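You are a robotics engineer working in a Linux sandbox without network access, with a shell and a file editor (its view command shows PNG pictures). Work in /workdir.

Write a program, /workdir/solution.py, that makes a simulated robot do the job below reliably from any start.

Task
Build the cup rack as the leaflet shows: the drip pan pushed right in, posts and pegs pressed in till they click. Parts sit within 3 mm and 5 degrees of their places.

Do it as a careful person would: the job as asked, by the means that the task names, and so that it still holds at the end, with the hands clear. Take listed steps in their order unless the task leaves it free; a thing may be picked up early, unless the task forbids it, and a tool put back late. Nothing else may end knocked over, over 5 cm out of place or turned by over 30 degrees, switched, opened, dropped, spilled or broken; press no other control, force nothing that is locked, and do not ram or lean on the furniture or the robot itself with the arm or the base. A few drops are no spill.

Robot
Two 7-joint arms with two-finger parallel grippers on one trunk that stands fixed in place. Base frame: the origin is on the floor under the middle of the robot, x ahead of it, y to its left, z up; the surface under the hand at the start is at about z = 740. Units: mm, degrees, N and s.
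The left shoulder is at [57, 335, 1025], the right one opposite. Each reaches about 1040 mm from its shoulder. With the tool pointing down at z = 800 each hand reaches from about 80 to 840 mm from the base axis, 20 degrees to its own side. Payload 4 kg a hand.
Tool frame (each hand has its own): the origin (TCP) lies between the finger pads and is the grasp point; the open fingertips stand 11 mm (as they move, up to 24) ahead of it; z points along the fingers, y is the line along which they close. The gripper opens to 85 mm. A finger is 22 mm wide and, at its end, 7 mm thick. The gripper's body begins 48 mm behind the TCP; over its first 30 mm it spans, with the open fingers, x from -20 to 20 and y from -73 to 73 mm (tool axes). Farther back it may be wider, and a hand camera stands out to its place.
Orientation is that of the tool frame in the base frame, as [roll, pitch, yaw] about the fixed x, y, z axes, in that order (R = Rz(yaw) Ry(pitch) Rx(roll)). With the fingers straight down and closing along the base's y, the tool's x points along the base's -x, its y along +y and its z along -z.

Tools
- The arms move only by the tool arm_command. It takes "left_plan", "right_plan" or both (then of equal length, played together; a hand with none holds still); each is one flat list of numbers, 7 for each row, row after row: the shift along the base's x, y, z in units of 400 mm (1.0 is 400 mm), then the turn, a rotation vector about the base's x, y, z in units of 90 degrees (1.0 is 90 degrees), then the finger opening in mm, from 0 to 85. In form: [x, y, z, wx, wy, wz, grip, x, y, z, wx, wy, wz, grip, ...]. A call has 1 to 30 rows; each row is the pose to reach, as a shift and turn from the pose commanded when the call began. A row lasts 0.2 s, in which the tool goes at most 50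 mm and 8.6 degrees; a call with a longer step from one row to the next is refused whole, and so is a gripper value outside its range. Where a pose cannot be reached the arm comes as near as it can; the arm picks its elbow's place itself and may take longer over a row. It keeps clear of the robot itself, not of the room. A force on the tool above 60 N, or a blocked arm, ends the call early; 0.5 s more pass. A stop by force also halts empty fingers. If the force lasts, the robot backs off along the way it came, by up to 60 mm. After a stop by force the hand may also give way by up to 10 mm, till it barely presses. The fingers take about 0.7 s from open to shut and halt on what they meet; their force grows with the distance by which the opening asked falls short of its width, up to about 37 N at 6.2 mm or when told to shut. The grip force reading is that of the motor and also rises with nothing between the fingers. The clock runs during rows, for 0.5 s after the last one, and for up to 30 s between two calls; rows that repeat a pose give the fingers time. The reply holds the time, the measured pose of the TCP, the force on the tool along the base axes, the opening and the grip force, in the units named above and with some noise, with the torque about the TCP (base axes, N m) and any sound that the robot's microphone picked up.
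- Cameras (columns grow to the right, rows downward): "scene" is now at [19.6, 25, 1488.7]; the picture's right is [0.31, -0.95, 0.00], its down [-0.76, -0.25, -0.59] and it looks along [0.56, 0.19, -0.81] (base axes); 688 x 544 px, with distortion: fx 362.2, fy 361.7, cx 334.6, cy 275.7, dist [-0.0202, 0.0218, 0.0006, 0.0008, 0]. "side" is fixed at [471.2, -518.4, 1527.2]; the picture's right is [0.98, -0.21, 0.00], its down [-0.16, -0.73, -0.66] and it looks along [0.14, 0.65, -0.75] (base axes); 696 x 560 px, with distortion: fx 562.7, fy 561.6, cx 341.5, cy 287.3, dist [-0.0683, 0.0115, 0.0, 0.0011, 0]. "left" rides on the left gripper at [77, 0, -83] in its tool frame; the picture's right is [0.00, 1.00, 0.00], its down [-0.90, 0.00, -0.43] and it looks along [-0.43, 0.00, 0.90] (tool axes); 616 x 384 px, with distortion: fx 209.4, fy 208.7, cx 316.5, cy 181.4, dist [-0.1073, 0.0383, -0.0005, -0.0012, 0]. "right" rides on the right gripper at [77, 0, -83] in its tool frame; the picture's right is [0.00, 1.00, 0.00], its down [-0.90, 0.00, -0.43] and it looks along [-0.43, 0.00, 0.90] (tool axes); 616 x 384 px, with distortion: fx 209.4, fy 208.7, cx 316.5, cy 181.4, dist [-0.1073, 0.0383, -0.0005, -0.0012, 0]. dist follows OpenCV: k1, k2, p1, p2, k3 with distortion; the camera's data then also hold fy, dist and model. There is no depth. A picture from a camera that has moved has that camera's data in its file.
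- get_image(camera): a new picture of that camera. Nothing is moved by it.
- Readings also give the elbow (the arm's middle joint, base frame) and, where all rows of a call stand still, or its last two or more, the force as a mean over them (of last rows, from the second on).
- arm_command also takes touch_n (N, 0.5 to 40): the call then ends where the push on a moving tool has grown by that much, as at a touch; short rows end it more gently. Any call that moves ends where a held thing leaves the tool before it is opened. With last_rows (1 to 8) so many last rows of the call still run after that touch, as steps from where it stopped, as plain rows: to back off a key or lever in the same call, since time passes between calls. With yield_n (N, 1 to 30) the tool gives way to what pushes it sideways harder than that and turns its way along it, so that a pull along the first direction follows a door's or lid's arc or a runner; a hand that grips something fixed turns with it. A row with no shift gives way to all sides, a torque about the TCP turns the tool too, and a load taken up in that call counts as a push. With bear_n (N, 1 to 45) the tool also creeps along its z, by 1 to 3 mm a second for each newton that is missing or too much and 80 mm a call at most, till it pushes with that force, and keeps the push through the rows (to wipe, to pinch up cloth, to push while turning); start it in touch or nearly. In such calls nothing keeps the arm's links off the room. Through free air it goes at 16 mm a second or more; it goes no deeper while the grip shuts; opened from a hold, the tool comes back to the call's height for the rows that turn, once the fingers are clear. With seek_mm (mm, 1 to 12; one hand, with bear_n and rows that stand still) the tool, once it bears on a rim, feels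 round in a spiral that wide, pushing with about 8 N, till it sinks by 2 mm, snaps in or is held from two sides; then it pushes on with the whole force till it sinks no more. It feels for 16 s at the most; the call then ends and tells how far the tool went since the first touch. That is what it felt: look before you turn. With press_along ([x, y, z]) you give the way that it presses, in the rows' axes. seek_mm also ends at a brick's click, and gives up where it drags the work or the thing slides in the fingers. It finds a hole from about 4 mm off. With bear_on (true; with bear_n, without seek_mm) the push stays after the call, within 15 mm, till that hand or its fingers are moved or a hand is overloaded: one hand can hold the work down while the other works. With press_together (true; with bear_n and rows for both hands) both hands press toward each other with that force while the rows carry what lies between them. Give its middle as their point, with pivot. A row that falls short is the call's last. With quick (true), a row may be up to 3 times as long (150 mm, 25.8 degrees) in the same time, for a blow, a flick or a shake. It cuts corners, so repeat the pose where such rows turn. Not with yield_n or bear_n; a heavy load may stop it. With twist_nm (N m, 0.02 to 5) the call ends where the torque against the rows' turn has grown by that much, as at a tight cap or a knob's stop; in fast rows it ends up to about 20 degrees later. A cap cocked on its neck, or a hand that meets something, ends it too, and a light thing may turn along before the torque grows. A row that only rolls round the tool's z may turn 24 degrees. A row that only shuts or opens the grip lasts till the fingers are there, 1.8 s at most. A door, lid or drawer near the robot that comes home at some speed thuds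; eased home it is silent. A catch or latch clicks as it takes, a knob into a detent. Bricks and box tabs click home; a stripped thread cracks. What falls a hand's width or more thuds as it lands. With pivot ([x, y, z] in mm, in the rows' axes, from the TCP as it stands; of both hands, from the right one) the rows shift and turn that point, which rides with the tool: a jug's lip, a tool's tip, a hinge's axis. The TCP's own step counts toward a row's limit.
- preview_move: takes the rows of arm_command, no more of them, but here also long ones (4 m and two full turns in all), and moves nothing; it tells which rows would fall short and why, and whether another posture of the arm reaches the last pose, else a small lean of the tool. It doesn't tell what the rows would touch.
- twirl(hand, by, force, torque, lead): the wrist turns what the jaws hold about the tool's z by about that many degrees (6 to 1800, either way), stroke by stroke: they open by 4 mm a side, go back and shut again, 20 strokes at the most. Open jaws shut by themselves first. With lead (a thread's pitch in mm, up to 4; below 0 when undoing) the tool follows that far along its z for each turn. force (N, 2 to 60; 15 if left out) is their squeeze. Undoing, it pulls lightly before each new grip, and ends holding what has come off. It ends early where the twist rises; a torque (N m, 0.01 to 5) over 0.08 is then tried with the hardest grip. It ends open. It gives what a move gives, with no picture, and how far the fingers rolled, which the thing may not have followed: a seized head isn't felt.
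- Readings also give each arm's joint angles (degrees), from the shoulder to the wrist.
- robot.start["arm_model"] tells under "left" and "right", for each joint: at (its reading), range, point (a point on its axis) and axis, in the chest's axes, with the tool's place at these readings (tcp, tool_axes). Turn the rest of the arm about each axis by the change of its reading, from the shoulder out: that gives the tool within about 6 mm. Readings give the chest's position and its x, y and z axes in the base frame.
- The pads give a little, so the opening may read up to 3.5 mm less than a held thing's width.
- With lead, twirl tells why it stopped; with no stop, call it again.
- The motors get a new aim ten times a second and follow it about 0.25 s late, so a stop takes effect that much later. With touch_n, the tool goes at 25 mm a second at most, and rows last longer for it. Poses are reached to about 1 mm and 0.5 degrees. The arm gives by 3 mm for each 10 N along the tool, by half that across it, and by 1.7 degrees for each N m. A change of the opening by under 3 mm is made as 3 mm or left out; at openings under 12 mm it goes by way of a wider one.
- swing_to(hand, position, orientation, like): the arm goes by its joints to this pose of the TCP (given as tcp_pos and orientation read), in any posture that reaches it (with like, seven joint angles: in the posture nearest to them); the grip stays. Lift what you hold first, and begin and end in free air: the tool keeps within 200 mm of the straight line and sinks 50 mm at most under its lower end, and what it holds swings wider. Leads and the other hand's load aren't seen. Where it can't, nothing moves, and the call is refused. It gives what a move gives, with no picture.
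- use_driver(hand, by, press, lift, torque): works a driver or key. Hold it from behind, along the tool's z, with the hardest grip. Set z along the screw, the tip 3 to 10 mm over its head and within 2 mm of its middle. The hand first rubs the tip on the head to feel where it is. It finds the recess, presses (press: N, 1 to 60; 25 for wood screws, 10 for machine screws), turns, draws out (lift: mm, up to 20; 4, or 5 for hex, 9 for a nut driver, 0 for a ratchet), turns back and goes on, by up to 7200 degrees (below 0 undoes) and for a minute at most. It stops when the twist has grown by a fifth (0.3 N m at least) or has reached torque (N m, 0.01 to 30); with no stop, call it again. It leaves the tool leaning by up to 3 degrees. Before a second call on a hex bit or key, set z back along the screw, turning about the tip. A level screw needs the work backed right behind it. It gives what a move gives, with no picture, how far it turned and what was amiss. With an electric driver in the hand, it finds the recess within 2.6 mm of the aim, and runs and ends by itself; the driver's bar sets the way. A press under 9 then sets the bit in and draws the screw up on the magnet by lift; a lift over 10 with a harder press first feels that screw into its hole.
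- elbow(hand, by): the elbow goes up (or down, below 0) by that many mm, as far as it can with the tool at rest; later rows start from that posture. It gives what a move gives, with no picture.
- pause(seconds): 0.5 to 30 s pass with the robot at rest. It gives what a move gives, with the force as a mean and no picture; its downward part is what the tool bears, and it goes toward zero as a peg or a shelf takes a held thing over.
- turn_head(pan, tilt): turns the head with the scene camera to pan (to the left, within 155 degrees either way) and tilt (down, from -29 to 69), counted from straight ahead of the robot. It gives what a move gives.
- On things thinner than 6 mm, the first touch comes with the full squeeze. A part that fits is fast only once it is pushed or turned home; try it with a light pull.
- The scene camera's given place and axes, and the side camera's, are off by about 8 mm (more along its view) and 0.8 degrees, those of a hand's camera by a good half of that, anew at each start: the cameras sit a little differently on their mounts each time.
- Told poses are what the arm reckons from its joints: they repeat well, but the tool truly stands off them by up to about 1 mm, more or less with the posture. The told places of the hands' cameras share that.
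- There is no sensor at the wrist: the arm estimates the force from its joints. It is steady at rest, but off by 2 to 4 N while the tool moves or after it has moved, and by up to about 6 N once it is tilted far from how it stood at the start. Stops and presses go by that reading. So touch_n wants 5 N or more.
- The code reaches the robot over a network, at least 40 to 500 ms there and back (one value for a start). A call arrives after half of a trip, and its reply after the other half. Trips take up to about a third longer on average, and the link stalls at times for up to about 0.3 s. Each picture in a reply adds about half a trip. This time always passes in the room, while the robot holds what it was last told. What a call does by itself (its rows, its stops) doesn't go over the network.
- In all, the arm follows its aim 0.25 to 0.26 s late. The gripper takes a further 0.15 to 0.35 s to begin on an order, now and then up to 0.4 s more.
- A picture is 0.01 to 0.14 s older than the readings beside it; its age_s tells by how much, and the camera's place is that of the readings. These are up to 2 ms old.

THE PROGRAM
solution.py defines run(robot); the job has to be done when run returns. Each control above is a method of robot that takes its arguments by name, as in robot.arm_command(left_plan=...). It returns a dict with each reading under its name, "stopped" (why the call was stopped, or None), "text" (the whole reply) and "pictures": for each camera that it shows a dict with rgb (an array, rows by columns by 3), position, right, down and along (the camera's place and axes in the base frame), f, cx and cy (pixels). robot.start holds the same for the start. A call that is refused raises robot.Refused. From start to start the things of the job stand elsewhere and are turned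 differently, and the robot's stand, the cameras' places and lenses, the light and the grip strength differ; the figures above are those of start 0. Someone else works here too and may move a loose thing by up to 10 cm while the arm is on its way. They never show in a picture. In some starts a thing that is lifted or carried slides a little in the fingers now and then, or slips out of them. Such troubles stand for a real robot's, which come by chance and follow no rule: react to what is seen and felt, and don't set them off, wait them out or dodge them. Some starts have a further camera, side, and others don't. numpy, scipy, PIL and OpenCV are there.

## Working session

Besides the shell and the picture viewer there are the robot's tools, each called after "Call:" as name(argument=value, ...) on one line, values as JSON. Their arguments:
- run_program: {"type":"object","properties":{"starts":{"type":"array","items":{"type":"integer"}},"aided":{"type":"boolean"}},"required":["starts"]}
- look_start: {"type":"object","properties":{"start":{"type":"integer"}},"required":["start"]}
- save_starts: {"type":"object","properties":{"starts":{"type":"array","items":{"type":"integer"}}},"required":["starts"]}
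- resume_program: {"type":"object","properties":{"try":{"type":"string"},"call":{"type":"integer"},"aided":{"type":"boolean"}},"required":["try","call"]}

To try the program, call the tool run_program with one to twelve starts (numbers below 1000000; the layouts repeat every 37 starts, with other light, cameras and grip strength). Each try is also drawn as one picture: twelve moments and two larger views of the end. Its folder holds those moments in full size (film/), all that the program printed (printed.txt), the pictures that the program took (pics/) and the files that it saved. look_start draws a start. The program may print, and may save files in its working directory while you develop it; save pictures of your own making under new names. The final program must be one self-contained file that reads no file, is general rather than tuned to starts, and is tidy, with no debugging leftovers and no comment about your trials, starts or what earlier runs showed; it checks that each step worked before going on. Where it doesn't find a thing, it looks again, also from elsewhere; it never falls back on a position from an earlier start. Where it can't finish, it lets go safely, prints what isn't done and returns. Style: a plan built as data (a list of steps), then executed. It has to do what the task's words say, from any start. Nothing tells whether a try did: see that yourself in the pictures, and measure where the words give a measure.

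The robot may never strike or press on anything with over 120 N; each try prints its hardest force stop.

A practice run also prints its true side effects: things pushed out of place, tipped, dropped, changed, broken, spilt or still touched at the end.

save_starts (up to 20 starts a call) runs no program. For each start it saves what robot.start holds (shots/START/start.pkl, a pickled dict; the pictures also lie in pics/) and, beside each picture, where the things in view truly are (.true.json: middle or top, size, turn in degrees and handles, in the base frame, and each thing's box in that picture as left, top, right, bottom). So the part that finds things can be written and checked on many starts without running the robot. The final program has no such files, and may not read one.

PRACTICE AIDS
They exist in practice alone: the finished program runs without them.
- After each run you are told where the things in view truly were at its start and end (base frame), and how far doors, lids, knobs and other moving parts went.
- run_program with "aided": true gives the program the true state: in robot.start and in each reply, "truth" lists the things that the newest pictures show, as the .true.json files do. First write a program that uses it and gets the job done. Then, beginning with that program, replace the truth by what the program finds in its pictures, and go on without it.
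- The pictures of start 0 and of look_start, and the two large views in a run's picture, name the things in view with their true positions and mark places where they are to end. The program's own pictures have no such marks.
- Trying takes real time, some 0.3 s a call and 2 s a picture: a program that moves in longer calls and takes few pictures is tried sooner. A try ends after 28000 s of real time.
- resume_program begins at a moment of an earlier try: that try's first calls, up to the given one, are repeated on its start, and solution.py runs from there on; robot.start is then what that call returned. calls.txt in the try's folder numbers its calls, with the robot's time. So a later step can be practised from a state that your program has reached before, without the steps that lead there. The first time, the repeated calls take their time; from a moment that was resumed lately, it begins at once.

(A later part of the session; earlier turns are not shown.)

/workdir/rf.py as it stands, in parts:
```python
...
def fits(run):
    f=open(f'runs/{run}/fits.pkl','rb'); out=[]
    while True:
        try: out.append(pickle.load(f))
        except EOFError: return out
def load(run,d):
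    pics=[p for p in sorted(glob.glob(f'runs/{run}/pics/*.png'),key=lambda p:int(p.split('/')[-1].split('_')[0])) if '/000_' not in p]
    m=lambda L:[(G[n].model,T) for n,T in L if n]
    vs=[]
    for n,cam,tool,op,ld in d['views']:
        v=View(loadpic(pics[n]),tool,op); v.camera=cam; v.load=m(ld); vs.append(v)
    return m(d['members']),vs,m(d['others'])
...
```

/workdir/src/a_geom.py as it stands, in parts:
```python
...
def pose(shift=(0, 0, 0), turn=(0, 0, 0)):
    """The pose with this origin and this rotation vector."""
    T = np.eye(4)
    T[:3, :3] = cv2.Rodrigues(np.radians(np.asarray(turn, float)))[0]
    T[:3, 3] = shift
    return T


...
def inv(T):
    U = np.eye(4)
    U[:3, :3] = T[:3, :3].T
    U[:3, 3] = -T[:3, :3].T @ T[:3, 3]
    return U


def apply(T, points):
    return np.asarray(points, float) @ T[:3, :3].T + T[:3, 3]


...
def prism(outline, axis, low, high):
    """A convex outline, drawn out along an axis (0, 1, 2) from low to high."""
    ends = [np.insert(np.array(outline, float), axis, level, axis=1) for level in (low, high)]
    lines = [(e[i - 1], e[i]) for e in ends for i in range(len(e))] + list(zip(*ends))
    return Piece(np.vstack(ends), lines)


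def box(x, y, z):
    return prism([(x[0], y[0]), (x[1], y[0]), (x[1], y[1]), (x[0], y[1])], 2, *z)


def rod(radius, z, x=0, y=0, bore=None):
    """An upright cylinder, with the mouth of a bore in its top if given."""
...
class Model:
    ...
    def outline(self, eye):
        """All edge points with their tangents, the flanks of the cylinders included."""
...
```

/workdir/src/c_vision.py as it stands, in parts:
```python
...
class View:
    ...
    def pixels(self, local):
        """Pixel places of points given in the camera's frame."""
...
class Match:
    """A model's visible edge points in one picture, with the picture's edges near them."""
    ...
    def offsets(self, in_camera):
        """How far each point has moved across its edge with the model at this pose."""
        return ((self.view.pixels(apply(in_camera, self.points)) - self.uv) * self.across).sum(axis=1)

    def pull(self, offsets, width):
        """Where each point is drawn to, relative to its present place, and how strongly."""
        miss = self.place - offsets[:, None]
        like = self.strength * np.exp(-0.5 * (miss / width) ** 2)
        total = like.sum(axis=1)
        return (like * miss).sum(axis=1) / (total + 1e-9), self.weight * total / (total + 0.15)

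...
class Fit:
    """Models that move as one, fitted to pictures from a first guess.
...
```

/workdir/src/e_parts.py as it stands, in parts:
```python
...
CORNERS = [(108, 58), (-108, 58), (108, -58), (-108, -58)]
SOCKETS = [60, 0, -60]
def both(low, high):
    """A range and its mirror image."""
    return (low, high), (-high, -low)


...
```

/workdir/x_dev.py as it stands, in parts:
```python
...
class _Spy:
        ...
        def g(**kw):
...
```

View /workdir/v/a.png

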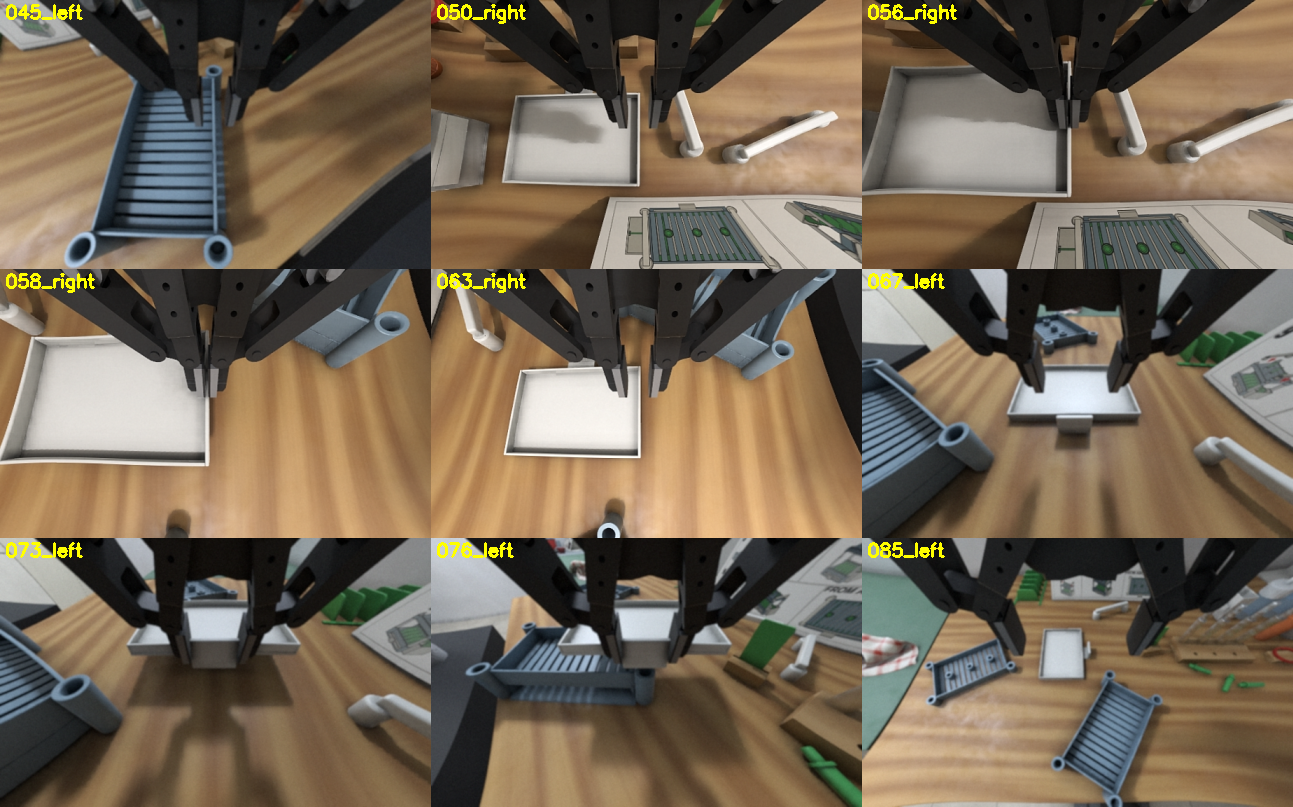

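```bash
cd /workdir && cat > dims.py <<'E'
"""fit dimensions of a part to the close-up pictures of earlier runs"""
from rf import *
from scipy.spatial import cKDTree
def data(name,runs,n=24,hand=None):
    out=[]
    for run in runs:
        seen=set()
        for d in fits(run):
            if d['members'][0][0]!=name or d['score']<.55 or d['views'][0][0] in seen: continue
            inhand=np.allclose(d['frame'],d['views'][0][2])
            if hand is not None and inhand!=hand: continue
            seen.add(d['views'][0][0]); out.append((run,d,inhand))
    rng=np.random.default_rng(0); rng.shuffle(out); res=[]
    for run,d,inhand in out[:n]:
        me,vs,ot=load(run,d)
        res.append(dict(v=vs[0],T=d['motion']@me[0][1],ot=ot+[(m,d['motion']@U) for m,U in me[1:]],frame=d['frame'],sp=np.array([1,.5,.7,.5,2,.5] if inhand else [3,3,.05,.05,.05,2] if d['spread'][3]<.1 else [2,2,.05,1,1,1])))
    return res
def optimise(make,p0,D,prior=1.5,rounds=5):
    names=list(p0); p=np.array([p0[k] for k in names],float); pin=p.copy(); n=len(p)
    for it in range(rounds):
        M=Model(make(**dict(zip(names,p)))); Ms=[Model(make(**dict(zip(names,p+.02*e)))) for e in np.eye(n)]
        A=np.eye(n)/prior**2*30; b=(pin-p)/prior**2*30; sc=[]
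        for d in D:
            f=Fit([(M,d['T'])],[d['v']],d['frame'],d['sp']/10,(2,2),d['ot']); sc.append(f.score); d['T']=T=f.pose; v=d['v']
            m=Match(v,M,T,3,d['ot']); C=inv(v.camera)
            if len(m.points)<10: continue
            eye=apply(inv(T),v.eye); J=[]
            for Mk in Ms:
                P=Mk.outline(eye)[0]; dist,idx=cKDTree(P).query(m.points); Q=np.where(dist[:,None]<.1,P[idx],m.points)
                J.append(((v.pixels(apply(C@T,Q))-m.uv)*m.across).sum(1)/.02)
            for e in np.eye(6)*.02: J.append(m.offsets(C@d['frame']@pose(e[:3],e[3:])@inv(d['frame'])@T)/.02)
            J=np.array(J).T; miss,w=m.pull(np.zeros(len(J)),1.3 if it<2 else .8)
            H=(J.T*w)@J; g=J.T@(w*miss); H[n:,n:]+=np.diag(20/d['sp']**2)
            K=H[:n,n:]@np.linalg.inv(H[n:,n:]); A+=H[:n,:n]-K@H[n:,:n]; b+=g[:n]-K@g[n:]
        p=p+1.3*np.linalg.solve(A,b)
        if it in (0,rounds-1): print(' ',round(np.mean(sc),3),len(D),end=' ')
    print({k:round(float(x),1) for k,x in zip(names,p)})
RUNS=['009_start2','010_start2','010_start5','010_start0','010_start4']
def pegm(r0,c0,z1,z2,rc,r,c): return [rod(r0-c0,(0,c0)),rod(r0,(c0,z1)),rod(rc,(z1,z2)),rod(r,(z2,64-c)),rod(r-c,(64-c,64))]
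def postm(r0,z1,r1,z2,r2,c): return [rod(r0-1.5,(0,1.5)),rod(r0,(1.5,z1)),rod(r1,(z1,z2)),rod(r2,(z2,144-c)),rod(r2-c,(144-c,144))]
def basem(R,zt,bore,x0,x1,y0,y1,zw,zg0,zg,zf,px,py):
    return ([rod(R,(0,zt),x,y,bore=bore) for x,y in CORNERS]+[box(x,(-y1,y1),(0,zw)) for x in both(x0,x1)]
      +[box((-x1,x1),(y0,y1),(0,zw)),box((-x1,x1),(-y1,-y0),(zg0,zw)),box((-x0,x0),(-y0,y0),(zg0,zg)),box((-px,px),(-py,y1),(0,zf))])
def panm(x0,x1,f1,f0,b0,b1,h,fl,tw,t1,t0,th,nh):
    return ([box(x,(-f1,b1),(0,h)) for x in both(x0,x1)]+[box((-x1,x1),y,(0,h)) for y in ((-f1,-f0),(b0,b1))]
      +[box((-x1,x1),(-f1,b1),(0,fl)),box((-tw,tw),(-t1,-t0),(0,th)),box((-tw,tw),(-t0,-f1),(0,nh))])
def holderm(a1,a0,b0,b1,y0,y1,h,g0,g1,k0,k1,ky,l1,l0,lz):
    return ([box(x,(-y1,y1),(0,h)) for x in ((-a1,-a0),(b0,b1))]+[box((-a1,b1),y,(0,h)) for y in both(y0,y1)]
      +[box(x,y,(2,h-2)) for x in ((-a0,-a0+4),(b0-4,b0)) for y in both(g0,g1)]
      +[box((-a1,b1),(-y1,y1),(0,2)),box((-l1,-a1),(-ky,ky),(k0,k1)),box((-l1,-l0),(-ky,ky),(lz,k1))])
def tierm(R,zt,bore,x0,x1,y0,y1,zw,zf,rs,zs,bs):
    return ([rod(R,(0,zt),x,y,bore=bore) for x,y in CORNERS]+[box(x,(-y1,y1),(0,zw)) for x in both(x0,x1)]+[box((-x1,x1),y,(0,zw)) for y in both(y0,y1)]
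      +[box((-x0,x0),(-y0,y0),(0,zf))]+[rod(rs,(zf,zs),x,0,bore=bs) for x in SOCKETS])
def combm(X,y0,y1,h,t,w0,w1,z1,w2,z2):
    fin=[(-w0,1),(w0,1),(w1,z1),(w2,z2),(-w2,z2),(-w1,z1)]
    return [box((-X,X),y,(0,h)) for y in both(y0,y1)]+[prism(fin,0,34*k-t,34*k+t) for k in range(-2,3)]
def divm(w,t,h): return [box((-w,w),(-t,t),(0,h))]
J={'PEG':(pegm,dict(r0=5,c0=1,z1=14,z2=17,rc=9,r=6.5,c=2)),'POST':(postm,dict(r0=7,z1=20,r1=9.5,z2=105,r2=6,c=1.7)),
 'BASE':(basem,dict(R=12,zt=56,bore=7.5,x0=96,x1=98.6,y0=55.1,y1=57.8,zw=52,zg0=24.5,zg=27.5,zf=3.5,px=95.7,py=70)),
 'PAN':(panm,dict(x0=84.3,x1=86.4,f1=49.4,f0=47.3,b0=66.9,b1=69,h=14,fl=2,tw=19.8,t1=69,t0=65,th=30,nh=3.7)),
 'HOLDER':(holderm,dict(a1=19.4,a0=17.3,b0=24.6,b1=26.7,y0=40.9,y1=43,h=80,g0=2.5,g1=4.5,k0=48,k1=50.4,ky=37.5,l1=27,l0=25,lz=30)),
 'TIER':(tierm,dict(R=11.7,zt=24,bore=6.7,x0=95.6,x1=98.4,y0=55,y1=57.6,zw=24,zf=3,rs=10,zs=20,bs=5.3)),
 'COMB':(combm,dict(X=94.5,y0=44.3,y1=53.5,h=3,t=1.9,w0=44,w1=33.7,z1=39,w2=27,z2=46)),'DIVIDER':(divm,dict(w=19.4,t=1.5,h=90))}
if __name__=='__main__':
    for k in sys.argv[1:]: print(k,end=''); optimise(*J[k],data(k,RUNS))
E
export OMP_NUM_THREADS=1; (python3 dims.py PEG POST BASE DIVIDER > v/d1.txt 2>&1 &) ; python3 dims.py PAN HOLDER TIER COMB 2>&1 | tail; sleep 5; tail v/d1.txt
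```

```text
PAN  0.709 24   0.75 24 {'x0': 84.3, 'x1': 87.1, 'f1': 49.0, 'f0': 47.8, 'b0': 66.6, 'b1': 69.6, 'h': 13.1, 'fl': 2.0, 'tw': 19.9, 't1': 68.9, 't0': 65.1, 'th': 29.8, 'nh': 3.6}
HOLDER  0.663 21   0.731 21 {'a1': 19.5, 'a0': 16.8, 'b0': 23.8, 'b1': 26.4, 'y0': 40.5, 'y1': 43.1, 'h': 80.3, 'g0': 2.1, 'g1': 5.4, 'k0': 48.0, 'k1': 50.3, 'ky': 38.0, 'l1': 26.9, 'l0': 25.0, 'lz': 29.7}
TIER  0.683 19   0.711 19 {'R': 11.9, 'zt': 23.9, 'bore': 6.7, 'x0': 96.0, 'x1': 98.8, 'y0': 55.1, 'y1': 57.9, 'zw': 23.8, 'zf': 3.3, 'rs': 9.8, 'zs': 19.9, 'bs': 5.3}
COMB  0.796 18   0.806 18 {'X': 95.2, 'y0': 44.5, 'y1': 53.9, 'h': 2.2, 't': 1.9, 'w0': 44.3, 'w1': 33.7, 'z1': 39.3, 'w2': 27.1, 'z2': 45.9}
PEG  0.539 20   0.625 20 {'r0': 5.0, 'c0': 0.4, 'z1': 14.6, 'z2': 16.9, 'rc': 9.0, 'r': 6.5, 'c': 1.3}
POST  0.615 24   0.631 24 {'r0': 6.8, 'z1': 19.8, 'r1': 9.5, 'z2': 105.0, 'r2': 6.1, 'c': 1.5}
BASE  0.763 24   0.782 24 {'R': 11.9, 'zt': 56.0, 'bore': 7.6, 'x0': 96.1, 'x1': 98.9, 'y0': 55.2, 'y1': 58.0, 'zw': 52.1, 'zg0': 24.4, 'zg': 26.9, 'zf': 3.2, 'px': 96.0, 'py': 70.2}
DIVIDER  0.722 14   0.74 14 {'w': 19.3, 't': 1.6, 'h': 90.0}
```

```bash
cd /workdir && ls && wc -l src/*.py && cat mk.sh x_dev.py && cat src/a_geom.py src/b_hand.py src/d_arm.py
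```

```text
ba.py
ba2.py
benches
cal007.pkl
cams0.pkl
dev.py
dims.py
geo.py
kin0.py
lib0.py
mk.sh
off.py
par.pkl
pics
pm.py
prog.py
rf.py
runs
shots
show.py
solution.py
src
start0
sv.py
t1.py
t10.py
t11.py
t12.py
t2.py
t3.py
t4.py
t5.py
t6.py
t7.py
t8.py
t9.py
tab.py
v
x_dev.py
x_survey.py
  200 src/a_geom.py
   41 src/b_hand.py
  169 src/c_vision.py
  154 src/d_arm.py
  165 src/e_parts.py
  158 src/f_search.py
  187 src/g_bench.py
  144 src/h_routes.py
  274 src/i_work.py
   35 src/j_plan.py
 1527 total
#!/bin/bash
# mk.sh last_file : build solution.py from src/*.py (and an experiment file)
cat src/*.py $@ > solution.py
python3 -c "import ast;ast.parse(open('solution.py').read())"
wc -l solution.py

import time as _time
_T0 = _time.time()
_ROBOT = [None]
def _fmt(v):
    if isinstance(v, (float, np.floating)): return f"{v:.2f}"
    if isinstance(v, np.ndarray): return "[" + " ".join(f"{x:.1f}" for x in v.ravel()) + "]"
    if isinstance(v, tuple): return "(" + " ".join(_fmt(x) for x in v) + ")"
    return str(v)
class _Spy:
    def __init__(s, r): s._r = r; s.n = 0; s.t = 0; s.Refused = r.Refused; s.start = r.start
    def __getattr__(s, k):
        f = getattr(s._r, k)
        def g(**kw):
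            try: rep = f(**kw)
            except s.Refused as e:
                s.n += 1; note("REFUSED", k, str(e)[:300]); raise
            s.n += 1; s.t = rep.get("time", s.t)
            if "truth" in rep and k == "get_image": s.truth = rep["truth"]
            odd = {q: v for q, v in rep.items() if q not in s._r.start and q not in ("pictures", "text", "stopped", "taken", "truth") and not any(w in q for w in ("mean force", "joints allow", "stopped in"))}
            if rep.get("stopped") or odd: note("  !", str(rep.get("stopped")).replace("the force on the tool changed by as much as was asked; the commanded pose now lies on the row's line, as far along as the tool got", "touch")[:300], str(odd)[:500] if odd else "")
            return rep
        return g
def note(*a):
    r = _ROBOT[0]
    with open("log.txt", "a") as f: print(f"#{r.n} {r.t:.0f}s", *[_fmt(v) for v in a], file=f)
_run = run
def run(robot):
    _ROBOT[0] = robot = _Spy(robot)
    try: _run(robot)
    except Exception:
        import traceback; note(traceback.format_exc()); print(traceback.format_exc()[-600:])
    note("end", _time.time() - _T0)


import pickle as _pickle
_PICS = [0]
_look = Arm.look
def _look2(self):
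    v = _look(self); v.number = _PICS[0]; _PICS[0] += 1
    return v
Arm.look = _look2
_NAMES = {id(k.model): n for n, k in list(globals().items()) if isinstance(k, Kind)}
_fit = Fit.__init__
_FITS = [0]
def _fit2(self, members, views, frame, spread, reaches=(5, 3, 2, 2), others=(), **kw):
    _fit(self, members, views, frame, spread, reaches, others, **kw)
    if len(views) <= 2 and views and views[-1].number == _PICS[0] - 1 and _PICS[0] > 14:
        nm = lambda L: [(_NAMES.get(id(m)), T) for m, T in L]
        with open("fits.pkl", "ab") as f:
            _pickle.dump(dict(call=_ROBOT[0].n, members=nm(members), others=nm(others), frame=frame, spread=spread, reaches=reaches, motion=self.motion, score=self.score,
                              views=[(v.number, v.camera, v.tool, v.opening, nm(getattr(v, "load", []))) for v in views]), f)
Fit.__init__ = _fit2

_do = Worker.do
def _do2(self, step):
    _do(self, step)
    tr = getattr(_ROBOT[0], "truth", None)
    if tr and step.host:
        tr = tr["things"] if isinstance(tr, dict) else tr
        me = [t for t in self.bench.all(step.kind) if t.done]
        B = self.bench.all(BASE)[0].pose
        for t in tr:
            if t["name"] == "cup rack base" or (step.kind.name in t["name"] and "centre" in t and any(norm(apply(m.pose, m.kind.model.middle) - t["centre"]) < 15 for m in me)):
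                note("   truth", t["name"], apply(inv(B), t["centre"]), wrap(t["yaw"] - yaw_of(B)), t["tilt"], t["foot_top_z"])
Worker.do = _do2
import collections
import copy
import functools

import cv2
import numpy as np
from scipy.spatial import ConvexHull
from scipy.spatial.transform import Rotation

# ----------------------------------------------------------------------------
# Poses (4 x 4 matrices; mm and degrees)
# ----------------------------------------------------------------------------


def pose(shift=(0, 0, 0), turn=(0, 0, 0)):
    """The pose with this origin and this rotation vector."""
    T = np.eye(4)
    T[:3, :3] = cv2.Rodrigues(np.radians(np.asarray(turn, float)))[0]
    T[:3, 3] = shift
    return T


def at(x=0, y=0, z=0, yaw=0):
    return pose((x, y, z), (0, 0, yaw))


def inv(T):
    U = np.eye(4)
    U[:3, :3] = T[:3, :3].T
    U[:3, 3] = -T[:3, :3].T @ T[:3, 3]
    return U


def apply(T, points):
    return np.asarray(points, float) @ T[:3, :3].T + T[:3, 3]


def turn_of(T):
    return Rotation.from_matrix(T[:3, :3]).as_rotvec(degrees=True)


def yaw_of(T):
    return np.degrees(np.arctan2(T[1, 0], T[0, 0]))


def wrap(angle):
    return (angle + 180) % 360 - 180


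def norm(v):
    return float(np.linalg.norm(v))


def unit(v):
    v = np.asarray(v, float)
    return v / np.maximum(np.linalg.norm(v, axis=-1, keepdims=True), 1e-9)


def shifted(T, shift):
    """The same pose, moved along the base axes."""
    return pose(shift) @ T


def turned(T, turn, about=None):
    """The same pose, turned about base axes through a point (its origin by default)."""
    about = T[:3, 3] if about is None else np.asarray(about, float)
    return pose(about, turn) @ pose(-about) @ T


def gap(A, B):
    """Distance and angle between two poses."""
    return norm(A[:3, 3] - B[:3, 3]), norm(turn_of(inv(A) @ B))


# ----------------------------------------------------------------------------
# Solid models: unions of convex pieces, with the edges that a camera can see
# ----------------------------------------------------------------------------


class Piece:
    """A convex solid. `lines` are its straight edges, `rings` its round ones."""

    def __init__(self, corners, lines=(), rings=(), side=None):
        self.corners = np.array(corners, float)
        self.lines, self.rings, self.side = list(lines), list(rings), side


def prism(outline, axis, low, high):
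    """A convex outline, drawn out along an axis (0, 1, 2) from low to high."""
    ends = [np.insert(np.array(outline, float), axis, level, axis=1) for level in (low, high)]
    lines = [(e[i - 1], e[i]) for e in ends for i in range(len(e))] + list(zip(*ends))
    return Piece(np.vstack(ends), lines)


def box(x, y, z):
    return prism([(x[0], y[0]), (x[1], y[0]), (x[1], y[1]), (x[0], y[1])], 2, *z)


def rod(radius, z, x=0, y=0, bore=None):
    """An upright cylinder, with the mouth of a bore in its top if given."""
    a = np.linspace(0, 2 * np.pi, 16, endpoint=False)
    corners = [(x + radius * np.cos(t), y + radius * np.sin(t), level) for level in z for t in a]
    rings = [(x, y, level, radius) for level in z]
    if bore:
        rings.append((x, y, z[1], bore))
    return Piece(corners, rings=rings, side=(x, y, z[0], z[1], radius))


class Model:
    def __init__(self, pieces, spacing=4.0):
        self.pieces = pieces
        self.corners = np.vstack([p.corners for p in pieces])
        planes = [np.unique(ConvexHull(p.corners).equations.round(6), axis=0) for p in pieces]
        self.planes = np.vstack(planes)
        self.first = np.cumsum([0] + [len(p) for p in planes[:-1]])
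        self.spacing = spacing
        self.points, self.tangents = self._edges()
        self.sides = self._sides()
        self.low, self.high = self.corners.min(axis=0), self.corners.max(axis=0)
        self.middle, self.radius = (self.low + self.high) / 2, norm(self.high - self.low) / 2

    def _along(self, length):
        n = max(1, round(length / self.spacing))
        return (np.arange(n) + 0.5) / n

    def _edges(self):
        points, tangents = [np.zeros((0, 3))], [np.zeros((0, 3))]
        for piece in self.pieces:
            for a, b in piece.lines:
                if norm(b - a) > 3.5:
                    t = self._along(norm(b - a))
                    points.append(a + t[:, None] * (b - a))
                    tangents.append(np.tile(unit(b - a), (len(t), 1)))
        points, tangents = np.vstack(points), np.vstack(tangents)
        # A seam between flush pieces has solid on exactly half of its sides, or on all.
        u = unit(np.cross(tangents, [0.31, 0.52, 0.79]))
        v = np.cross(tangents, u)
        around = np.linspace(0, 2 * np.pi, 16, endpoint=False)
        solid = np.mean([self.depth(points + 0.3 * (np.cos(a) * u + np.sin(a) * v)) > 0
                         for a in around], axis=0)
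        real = (solid < 0.47) | ((solid > 0.6) & (solid < 0.9))
        points, tangents = [points[real]], [tangents[real]]
        for piece in self.pieces:
            for x, y, z, r in piece.rings:
                a = 2 * np.pi * self._along(4 * np.pi * r)
                points.append(np.c_[x + r * np.cos(a), y + r * np.sin(a), z + 0 * a])
                tangents.append(np.c_[-np.sin(a), np.cos(a), 0 * a])
        return np.vstack(points), np.vstack(tangents)

    def _sides(self):
        rows = [(x, y, z0 + t * (z1 - z0), r)
                for x, y, z0, z1, r in (p.side for p in self.pieces if p.side)
                for t in self._along(1.5 * abs(z1 - z0)) if abs(z1 - z0) > 3.5]
        return np.array(rows).reshape(-1, 4)

    def depth(self, points):
        """How far inside the solid each point is (below zero: at least that far outside)."""
        d = points @ self.planes[:, :3].T + self.planes[:, 3]
        return -np.maximum.reduceat(d, self.first, axis=1).min(axis=1)

    def clearance(self, points, enough=25.0):
        """About how far the nearest of the points is from the solid."""
        near = points[((points > self.low - enough) & (points < self.high + enough)).all(axis=1)]
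        return min(enough, -self.depth(near).max()) if len(near) else enough

    def hides(self, eye, points, margin=-0.25):
        """Which of the points the solid, grown by margin, hides from the eye."""
        hidden = np.linalg.norm(np.cross(unit(points - eye), self.middle - eye), axis=1) < self.radius + 4
        normals = self.planes[:, :3].astype(np.float32)
        start = (normals @ eye + self.planes[:, 3] - margin).astype(np.float32)
        rate = (points[hidden] - eye).astype(np.float32) @ normals.T
        rate[np.abs(rate) < 1e-6] = 1e-6
        t = -start / rate
        enter = np.maximum.reduceat(np.where(rate < 0, t, 0), self.first, axis=1)
        leave = np.minimum.reduceat(np.where(rate > 0, t, 1), self.first, axis=1)
        hidden[hidden] = (np.maximum(enter, 0) < np.minimum(leave, 1)).any(axis=1)
        return hidden

    def skin(self):
        """Points a few millimetres apart all over the solid."""
        points = [self.corners, self.points]
        for piece in self.pieces:
            for a, b, c in piece.corners[ConvexHull(piece.corners).simplices]:
                n = int(max(norm(a - b), norm(b - c), norm(c - a)) / 7) + 1
                i, j = np.triu_indices(n + 1)
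                points.append(a + np.outer(i / n, b - a) + np.outer(1 - j / n, c - a))
        points = np.vstack(points)
        return points[np.unique((points / 6).round(), axis=0, return_index=True)[1]]

    def outline(self, eye):
        """All edge points with their tangents, the flanks of the cylinders included."""
        centre, r = self.sides[:, :3], self.sides[:, 3:]
        to_eye = (eye - centre) * [1, 1, 0]
        cos = np.clip(r / np.maximum(np.linalg.norm(to_eye, axis=1, keepdims=True), 1e-6), 0, 1)
        u = unit(to_eye)
        v = np.cross([0, 0, 1], u) * np.sqrt(1 - cos ** 2)
        flanks = np.vstack([centre + r * (u * cos + v), centre + r * (u * cos - v)])
        return (np.vstack([self.points, flanks]),
                np.vstack([self.tangents, np.tile([0, 0, 1.0], (len(flanks), 1))]))

# ----------------------------------------------------------------------------
# The gripper (tool frame)
# ----------------------------------------------------------------------------

FULL_OPENING = 85.0
DOWN = np.diag([-1.0, 1.0, -1.0, 1.0])      # fingers down, the camera on the robot's side


def tip_reach(opening):
    """How far the fingertips stand ahead of the TCP; they swing forward as they shut."""
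    return np.sqrt(57.5 ** 2 - (opening / 2 - 5.7) ** 2) - 33.0


@functools.lru_cache(maxsize=None)
def _fingers_model(opening):
    half, tip = opening / 2, tip_reach(opening)
    pieces = [rod(38, (-140, -76)), box((-20, 20), (-32, 32), (-100, -63))]
    for s in (1, -1):
        pad = [(half, tip), (half + 7.5, tip), (half + 12, tip - 8), (half + 13, tip - 38), (half, tip - 38)]
        knuckle = [(half + 1, tip - 38), (half + 13, tip - 34), (half + 32, tip - 46), (half + 32, tip - 57),
                   (half + 1, tip - 50)]
        inner = [(half + 1, tip - 42), (half + 13, tip - 42), (20, -80), (7, -80)]
        outer = [(half + 20, tip - 50), (half + 32, tip - 50), (64 + 0.2 * half, -66 - 0.45 * half),
                 (46 + 0.2 * half, -78 - 0.35 * half)]
        for outline, width in ((pad, 11), (knuckle, 13.5), (inner, 19.5), (outer, 13.5)):
            pieces.append(prism([(s * y, z) for y, z in outline], 0, -width, width))
    return Model(pieces)


def fingers_model(opening):
    return _fingers_model(2 * round(opening / 2))


@functools.lru_cache(maxsize=None)
def hand_model(opening):
    """The whole hand with its camera and the wrist."""
    return Model(fingers_model(opening).pieces + [
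        box((-17, 17), (-20, 20), (-80, -48)), box((62, 99), (-15, 15), (-116, -83)),
        box((-55, -31), (-15, 15), (-122, -82)), box((30, 80), (-48, 48), (-175, -145)),
        box((-42, 42), (-42, 42), (-355, -140))], spacing=12)

# ----------------------------------------------------------------------------
# The arms
# ----------------------------------------------------------------------------

ROW_SHIFT, ROW_TURN, CALL_ROWS = 48.0, 8.3, 30
EASY_POSTURE = np.array([0.0, 45, -35, 80, 20, 70, 0])
EASY_LOW = np.array([-120.0, -15, -170, 18, -150, 12, -165])
EASY_HIGH = np.array([120.0, 110, 170, 135, 150, 112, 165])


def between(A, B, spin=None, step=ROW_SHIFT):
    """Poses one row apart from A (left out) to B, going round the vertical by spin if given."""
    start = A if spin is None else turned(A, (0, 0, spin))
    turn, shift, spin = turn_of(B @ inv(start)), B[:3, 3] - A[:3, 3], spin or 0
    turn = turn if spin == 0 else pose(turn=(0, 0, -spin))[:3, :3] @ turn
    rows = int(np.ceil(max(norm(shift) / step, (norm(turn) + abs(spin)) / ROW_TURN, 1e-3)))
    return [shifted(turned(turned(A, turn * s), (0, 0, spin * s)), shift * s)
            for s in np.arange(1, rows + 1) / rows]


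class Arm:
    def __init__(self, robot, name):
        self.robot, self.name = robot, name
        self.side = 1 if name == "left" else -1
        start, model = robot.start, robot.start["arm_model"][name]
        chest = pose(start["chest position"])
        chest[:3, :3] = np.transpose(start["chest axes"])
        self.zero = np.array(model["at"], float)
        self.pivots = apply(chest, model["point"])
        self.axes = unit(np.array(model["axis"]) @ chest[:3, :3].T)
        self.zero_tool = pose(model["tcp"], Rotation.from_matrix(np.transpose(model["tool_axes"]))
                              .as_rotvec(degrees=True))
        self.zero_tool = chest @ self.zero_tool
        self.hand_length = norm(self.zero_tool[:3, 3] - self.pivots[5])
        self.length = norm(self.pivots[3] - self.pivots[1]) + norm(self.pivots[5] - self.pivots[3])
        self.grip = FULL_OPENING
        self.load, self.hold = None, None       # the thing in the fingers, and its pose in the tool frame
        self.read(start)
        self.mount = inv(self.tool) @ View(start["pictures"][name]).told
        self.mount_error = np.eye(4)

    def read(self, reply):
        self.reply = reply
        self.tool = pose(reply[self.name + "_tcp_pos"])
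        self.tool[:3, :3] = Rotation.from_euler("xyz", reply[self.name + "_orientation"], degrees=True).as_matrix()
        self.joints = np.array(reply[self.name + "_joint angles"], float)
        self.force = np.array(reply[self.name + "_contact_force"], float)
        self.opening = float(reply[self.name + "_opening"])

    # Kinematics, for many postures at once

    def forward(self, joints):
        """Tool poses, and the pivots and axes of the joints."""
        T = np.tile(np.eye(4), (len(joints), 1, 1))
        pivots, axes = [], []
        for pivot, axis, angle in zip(self.pivots, self.axes, (joints - self.zero).T):
            pivots.append(T[:, :3, :3] @ pivot + T[:, :3, 3])
            axes.append(T[:, :3, :3] @ axis)
            T[:, :3, :3] = T[:, :3, :3] @ Rotation.from_rotvec(np.outer(angle, axis), degrees=True).as_matrix()
            T[:, :3, 3] = pivots[-1] - T[:, :3, :3] @ pivot
        return T @ self.zero_tool, np.stack(pivots, axis=1), np.stack(axes, axis=1)

    def postures(self, tools):
        """Joint angles (elbow up) for tool poses, and by how many degrees each clears its limits."""
        tools, free = np.array(tools), [0, 1, 3, 4, 5]
        joints = np.tile(EASY_POSTURE, (len(tools), 1))
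        for _ in range(22):
            T, pivots, axes = self.forward(joints)
            z = T[:, None, :3, 2]
            miss = np.c_[(tools[:, :3, 3] - T[:, :3, 3]) / 300, np.cross(T[:, :3, 2], tools[:, :3, 2])]
            rates = np.concatenate([np.cross(axes, T[:, None, :3, 3] - pivots) / 300,
                                    axes - z * (axes * z).sum(axis=2, keepdims=True)], axis=2)[:, free]
            step = np.linalg.solve(rates @ rates.transpose(0, 2, 1) + 2e-3 * np.eye(5), rates @ miss[..., None])
            step = np.degrees(step[..., 0])
            joints[:, free] += step * np.minimum(1, 20 / (np.abs(step).max(axis=1, keepdims=True) + 1e-9))
            joints[:, 3] = np.maximum(joints[:, 3], 5)
        roll = np.arctan2((np.cross(T[:, :3, 0], tools[:, :3, 0]) * axes[:, 6]).sum(axis=1),
                          (T[:, :3, 0] * tools[:, :3, 0]).sum(axis=1))
        joints[:, 6] = np.degrees(roll)
        ease = np.minimum(joints - EASY_LOW, EASY_HIGH - joints).min(axis=1)
        ease = np.minimum(ease, (pivots[:, 5, 0] - 130) / 3)       # the wrist stays before the trunk
        return joints, np.where(np.linalg.norm(miss, axis=1) < 0.01, ease, -99)

    def spin_to(self, goal):
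        """How far to turn round the vertical on the way to goal, so that the wrist's roll suffices."""
        ends = np.array([self.joints, self.postures([goal])[0][0]])
        path = ends[0] + np.linspace(0, 1, 12)[:, None] * (ends[1] - ends[0])
        rolled = self.forward(path)[2][:, :, 2].mean(axis=0) @ (ends[1] - ends[0])
        w = Rotation.from_matrix((goal @ inv(self.tool))[:3, :3]).as_quat()
        spin = np.degrees(2 * np.arctan2(w[2], w[3]))
        return rolled + wrap(spin - rolled)

    # Commands

    def rows(self, poses):
        return [float(v) for T in poses for v in
                (*(T[:3, 3] - self.tool[:3, 3]) / 400, *turn_of(T @ inv(self.tool)) / 90, self.grip)]

    def follow(self, poses, **options):
        return follow({self: poses}, **options)

    def move(self, *goals, step=ROW_SHIFT, **options):
        """Straight lines through the goals. Tells whether the tool went all the way."""
        legs = zip((self.tool,) + goals, goals)
        return self.follow([T for A, B in legs for T in between(A, B, step=step)], **options)

    def swing(self, goal):
        """Goes to goal by the joints, into the easy posture."""
        try:
            self.read(self.robot.swing_to(
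                hand=self.name, position=goal[:3, 3].tolist(), like=self.postures([goal])[0][0].tolist(),
                orientation=Rotation.from_matrix(goal[:3, :3]).as_euler("xyz", degrees=True).tolist()))
        except self.robot.Refused:
            return False
        return max(gap(self.tool, goal)) < 4

        self.grip = float(opening)
        self.follow([self.tool])

    def look(self):
        view = View(self.robot.get_image(camera=self.name)["pictures"][self.name], opening=self.opening)
        view.arm, view.tool = self, view.told @ inv(self.mount)
        view.camera = view.told @ self.mount_error
        self.last_view = view
        return view

    def preview(self, tool):
        """A stand-in for the picture that the hand would take at this pose."""
        view = copy.copy(self.last_view)
        view.tool, view.camera, view.opening = tool, tool @ self.mount @ self.mount_error, self.opening
        return view

    def carried(self, tool):
        return [(self.load.kind.model, tool @ self.hold)] if self.load else []


def follow(paths, **options):
    """Plays a list of poses for each arm. Tells whether nothing stopped them."""
    length = max(len(poses) for poses in paths.values())
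    paths = {arm: poses + poses[-1:] * (length - len(poses)) for arm, poses in paths.items()}
    robot, done = next(iter(paths)).robot, 0
    while done < length:
        end = done + 1
        while end < min(length, done + CALL_ROWS) and all(gap(a.tool, p[end])[1] < 170 for a, p in paths.items()):
            end += 1
        reply = robot.arm_command(**{a.name + "_plan": a.rows(p[done:end]) for a, p in paths.items()}, **options)
        for arm in paths:
            arm.read(reply)
        if reply["stopped"] or any("near as" in key or "short" in key for key in reply):
            return False
        done = end
    return True
```

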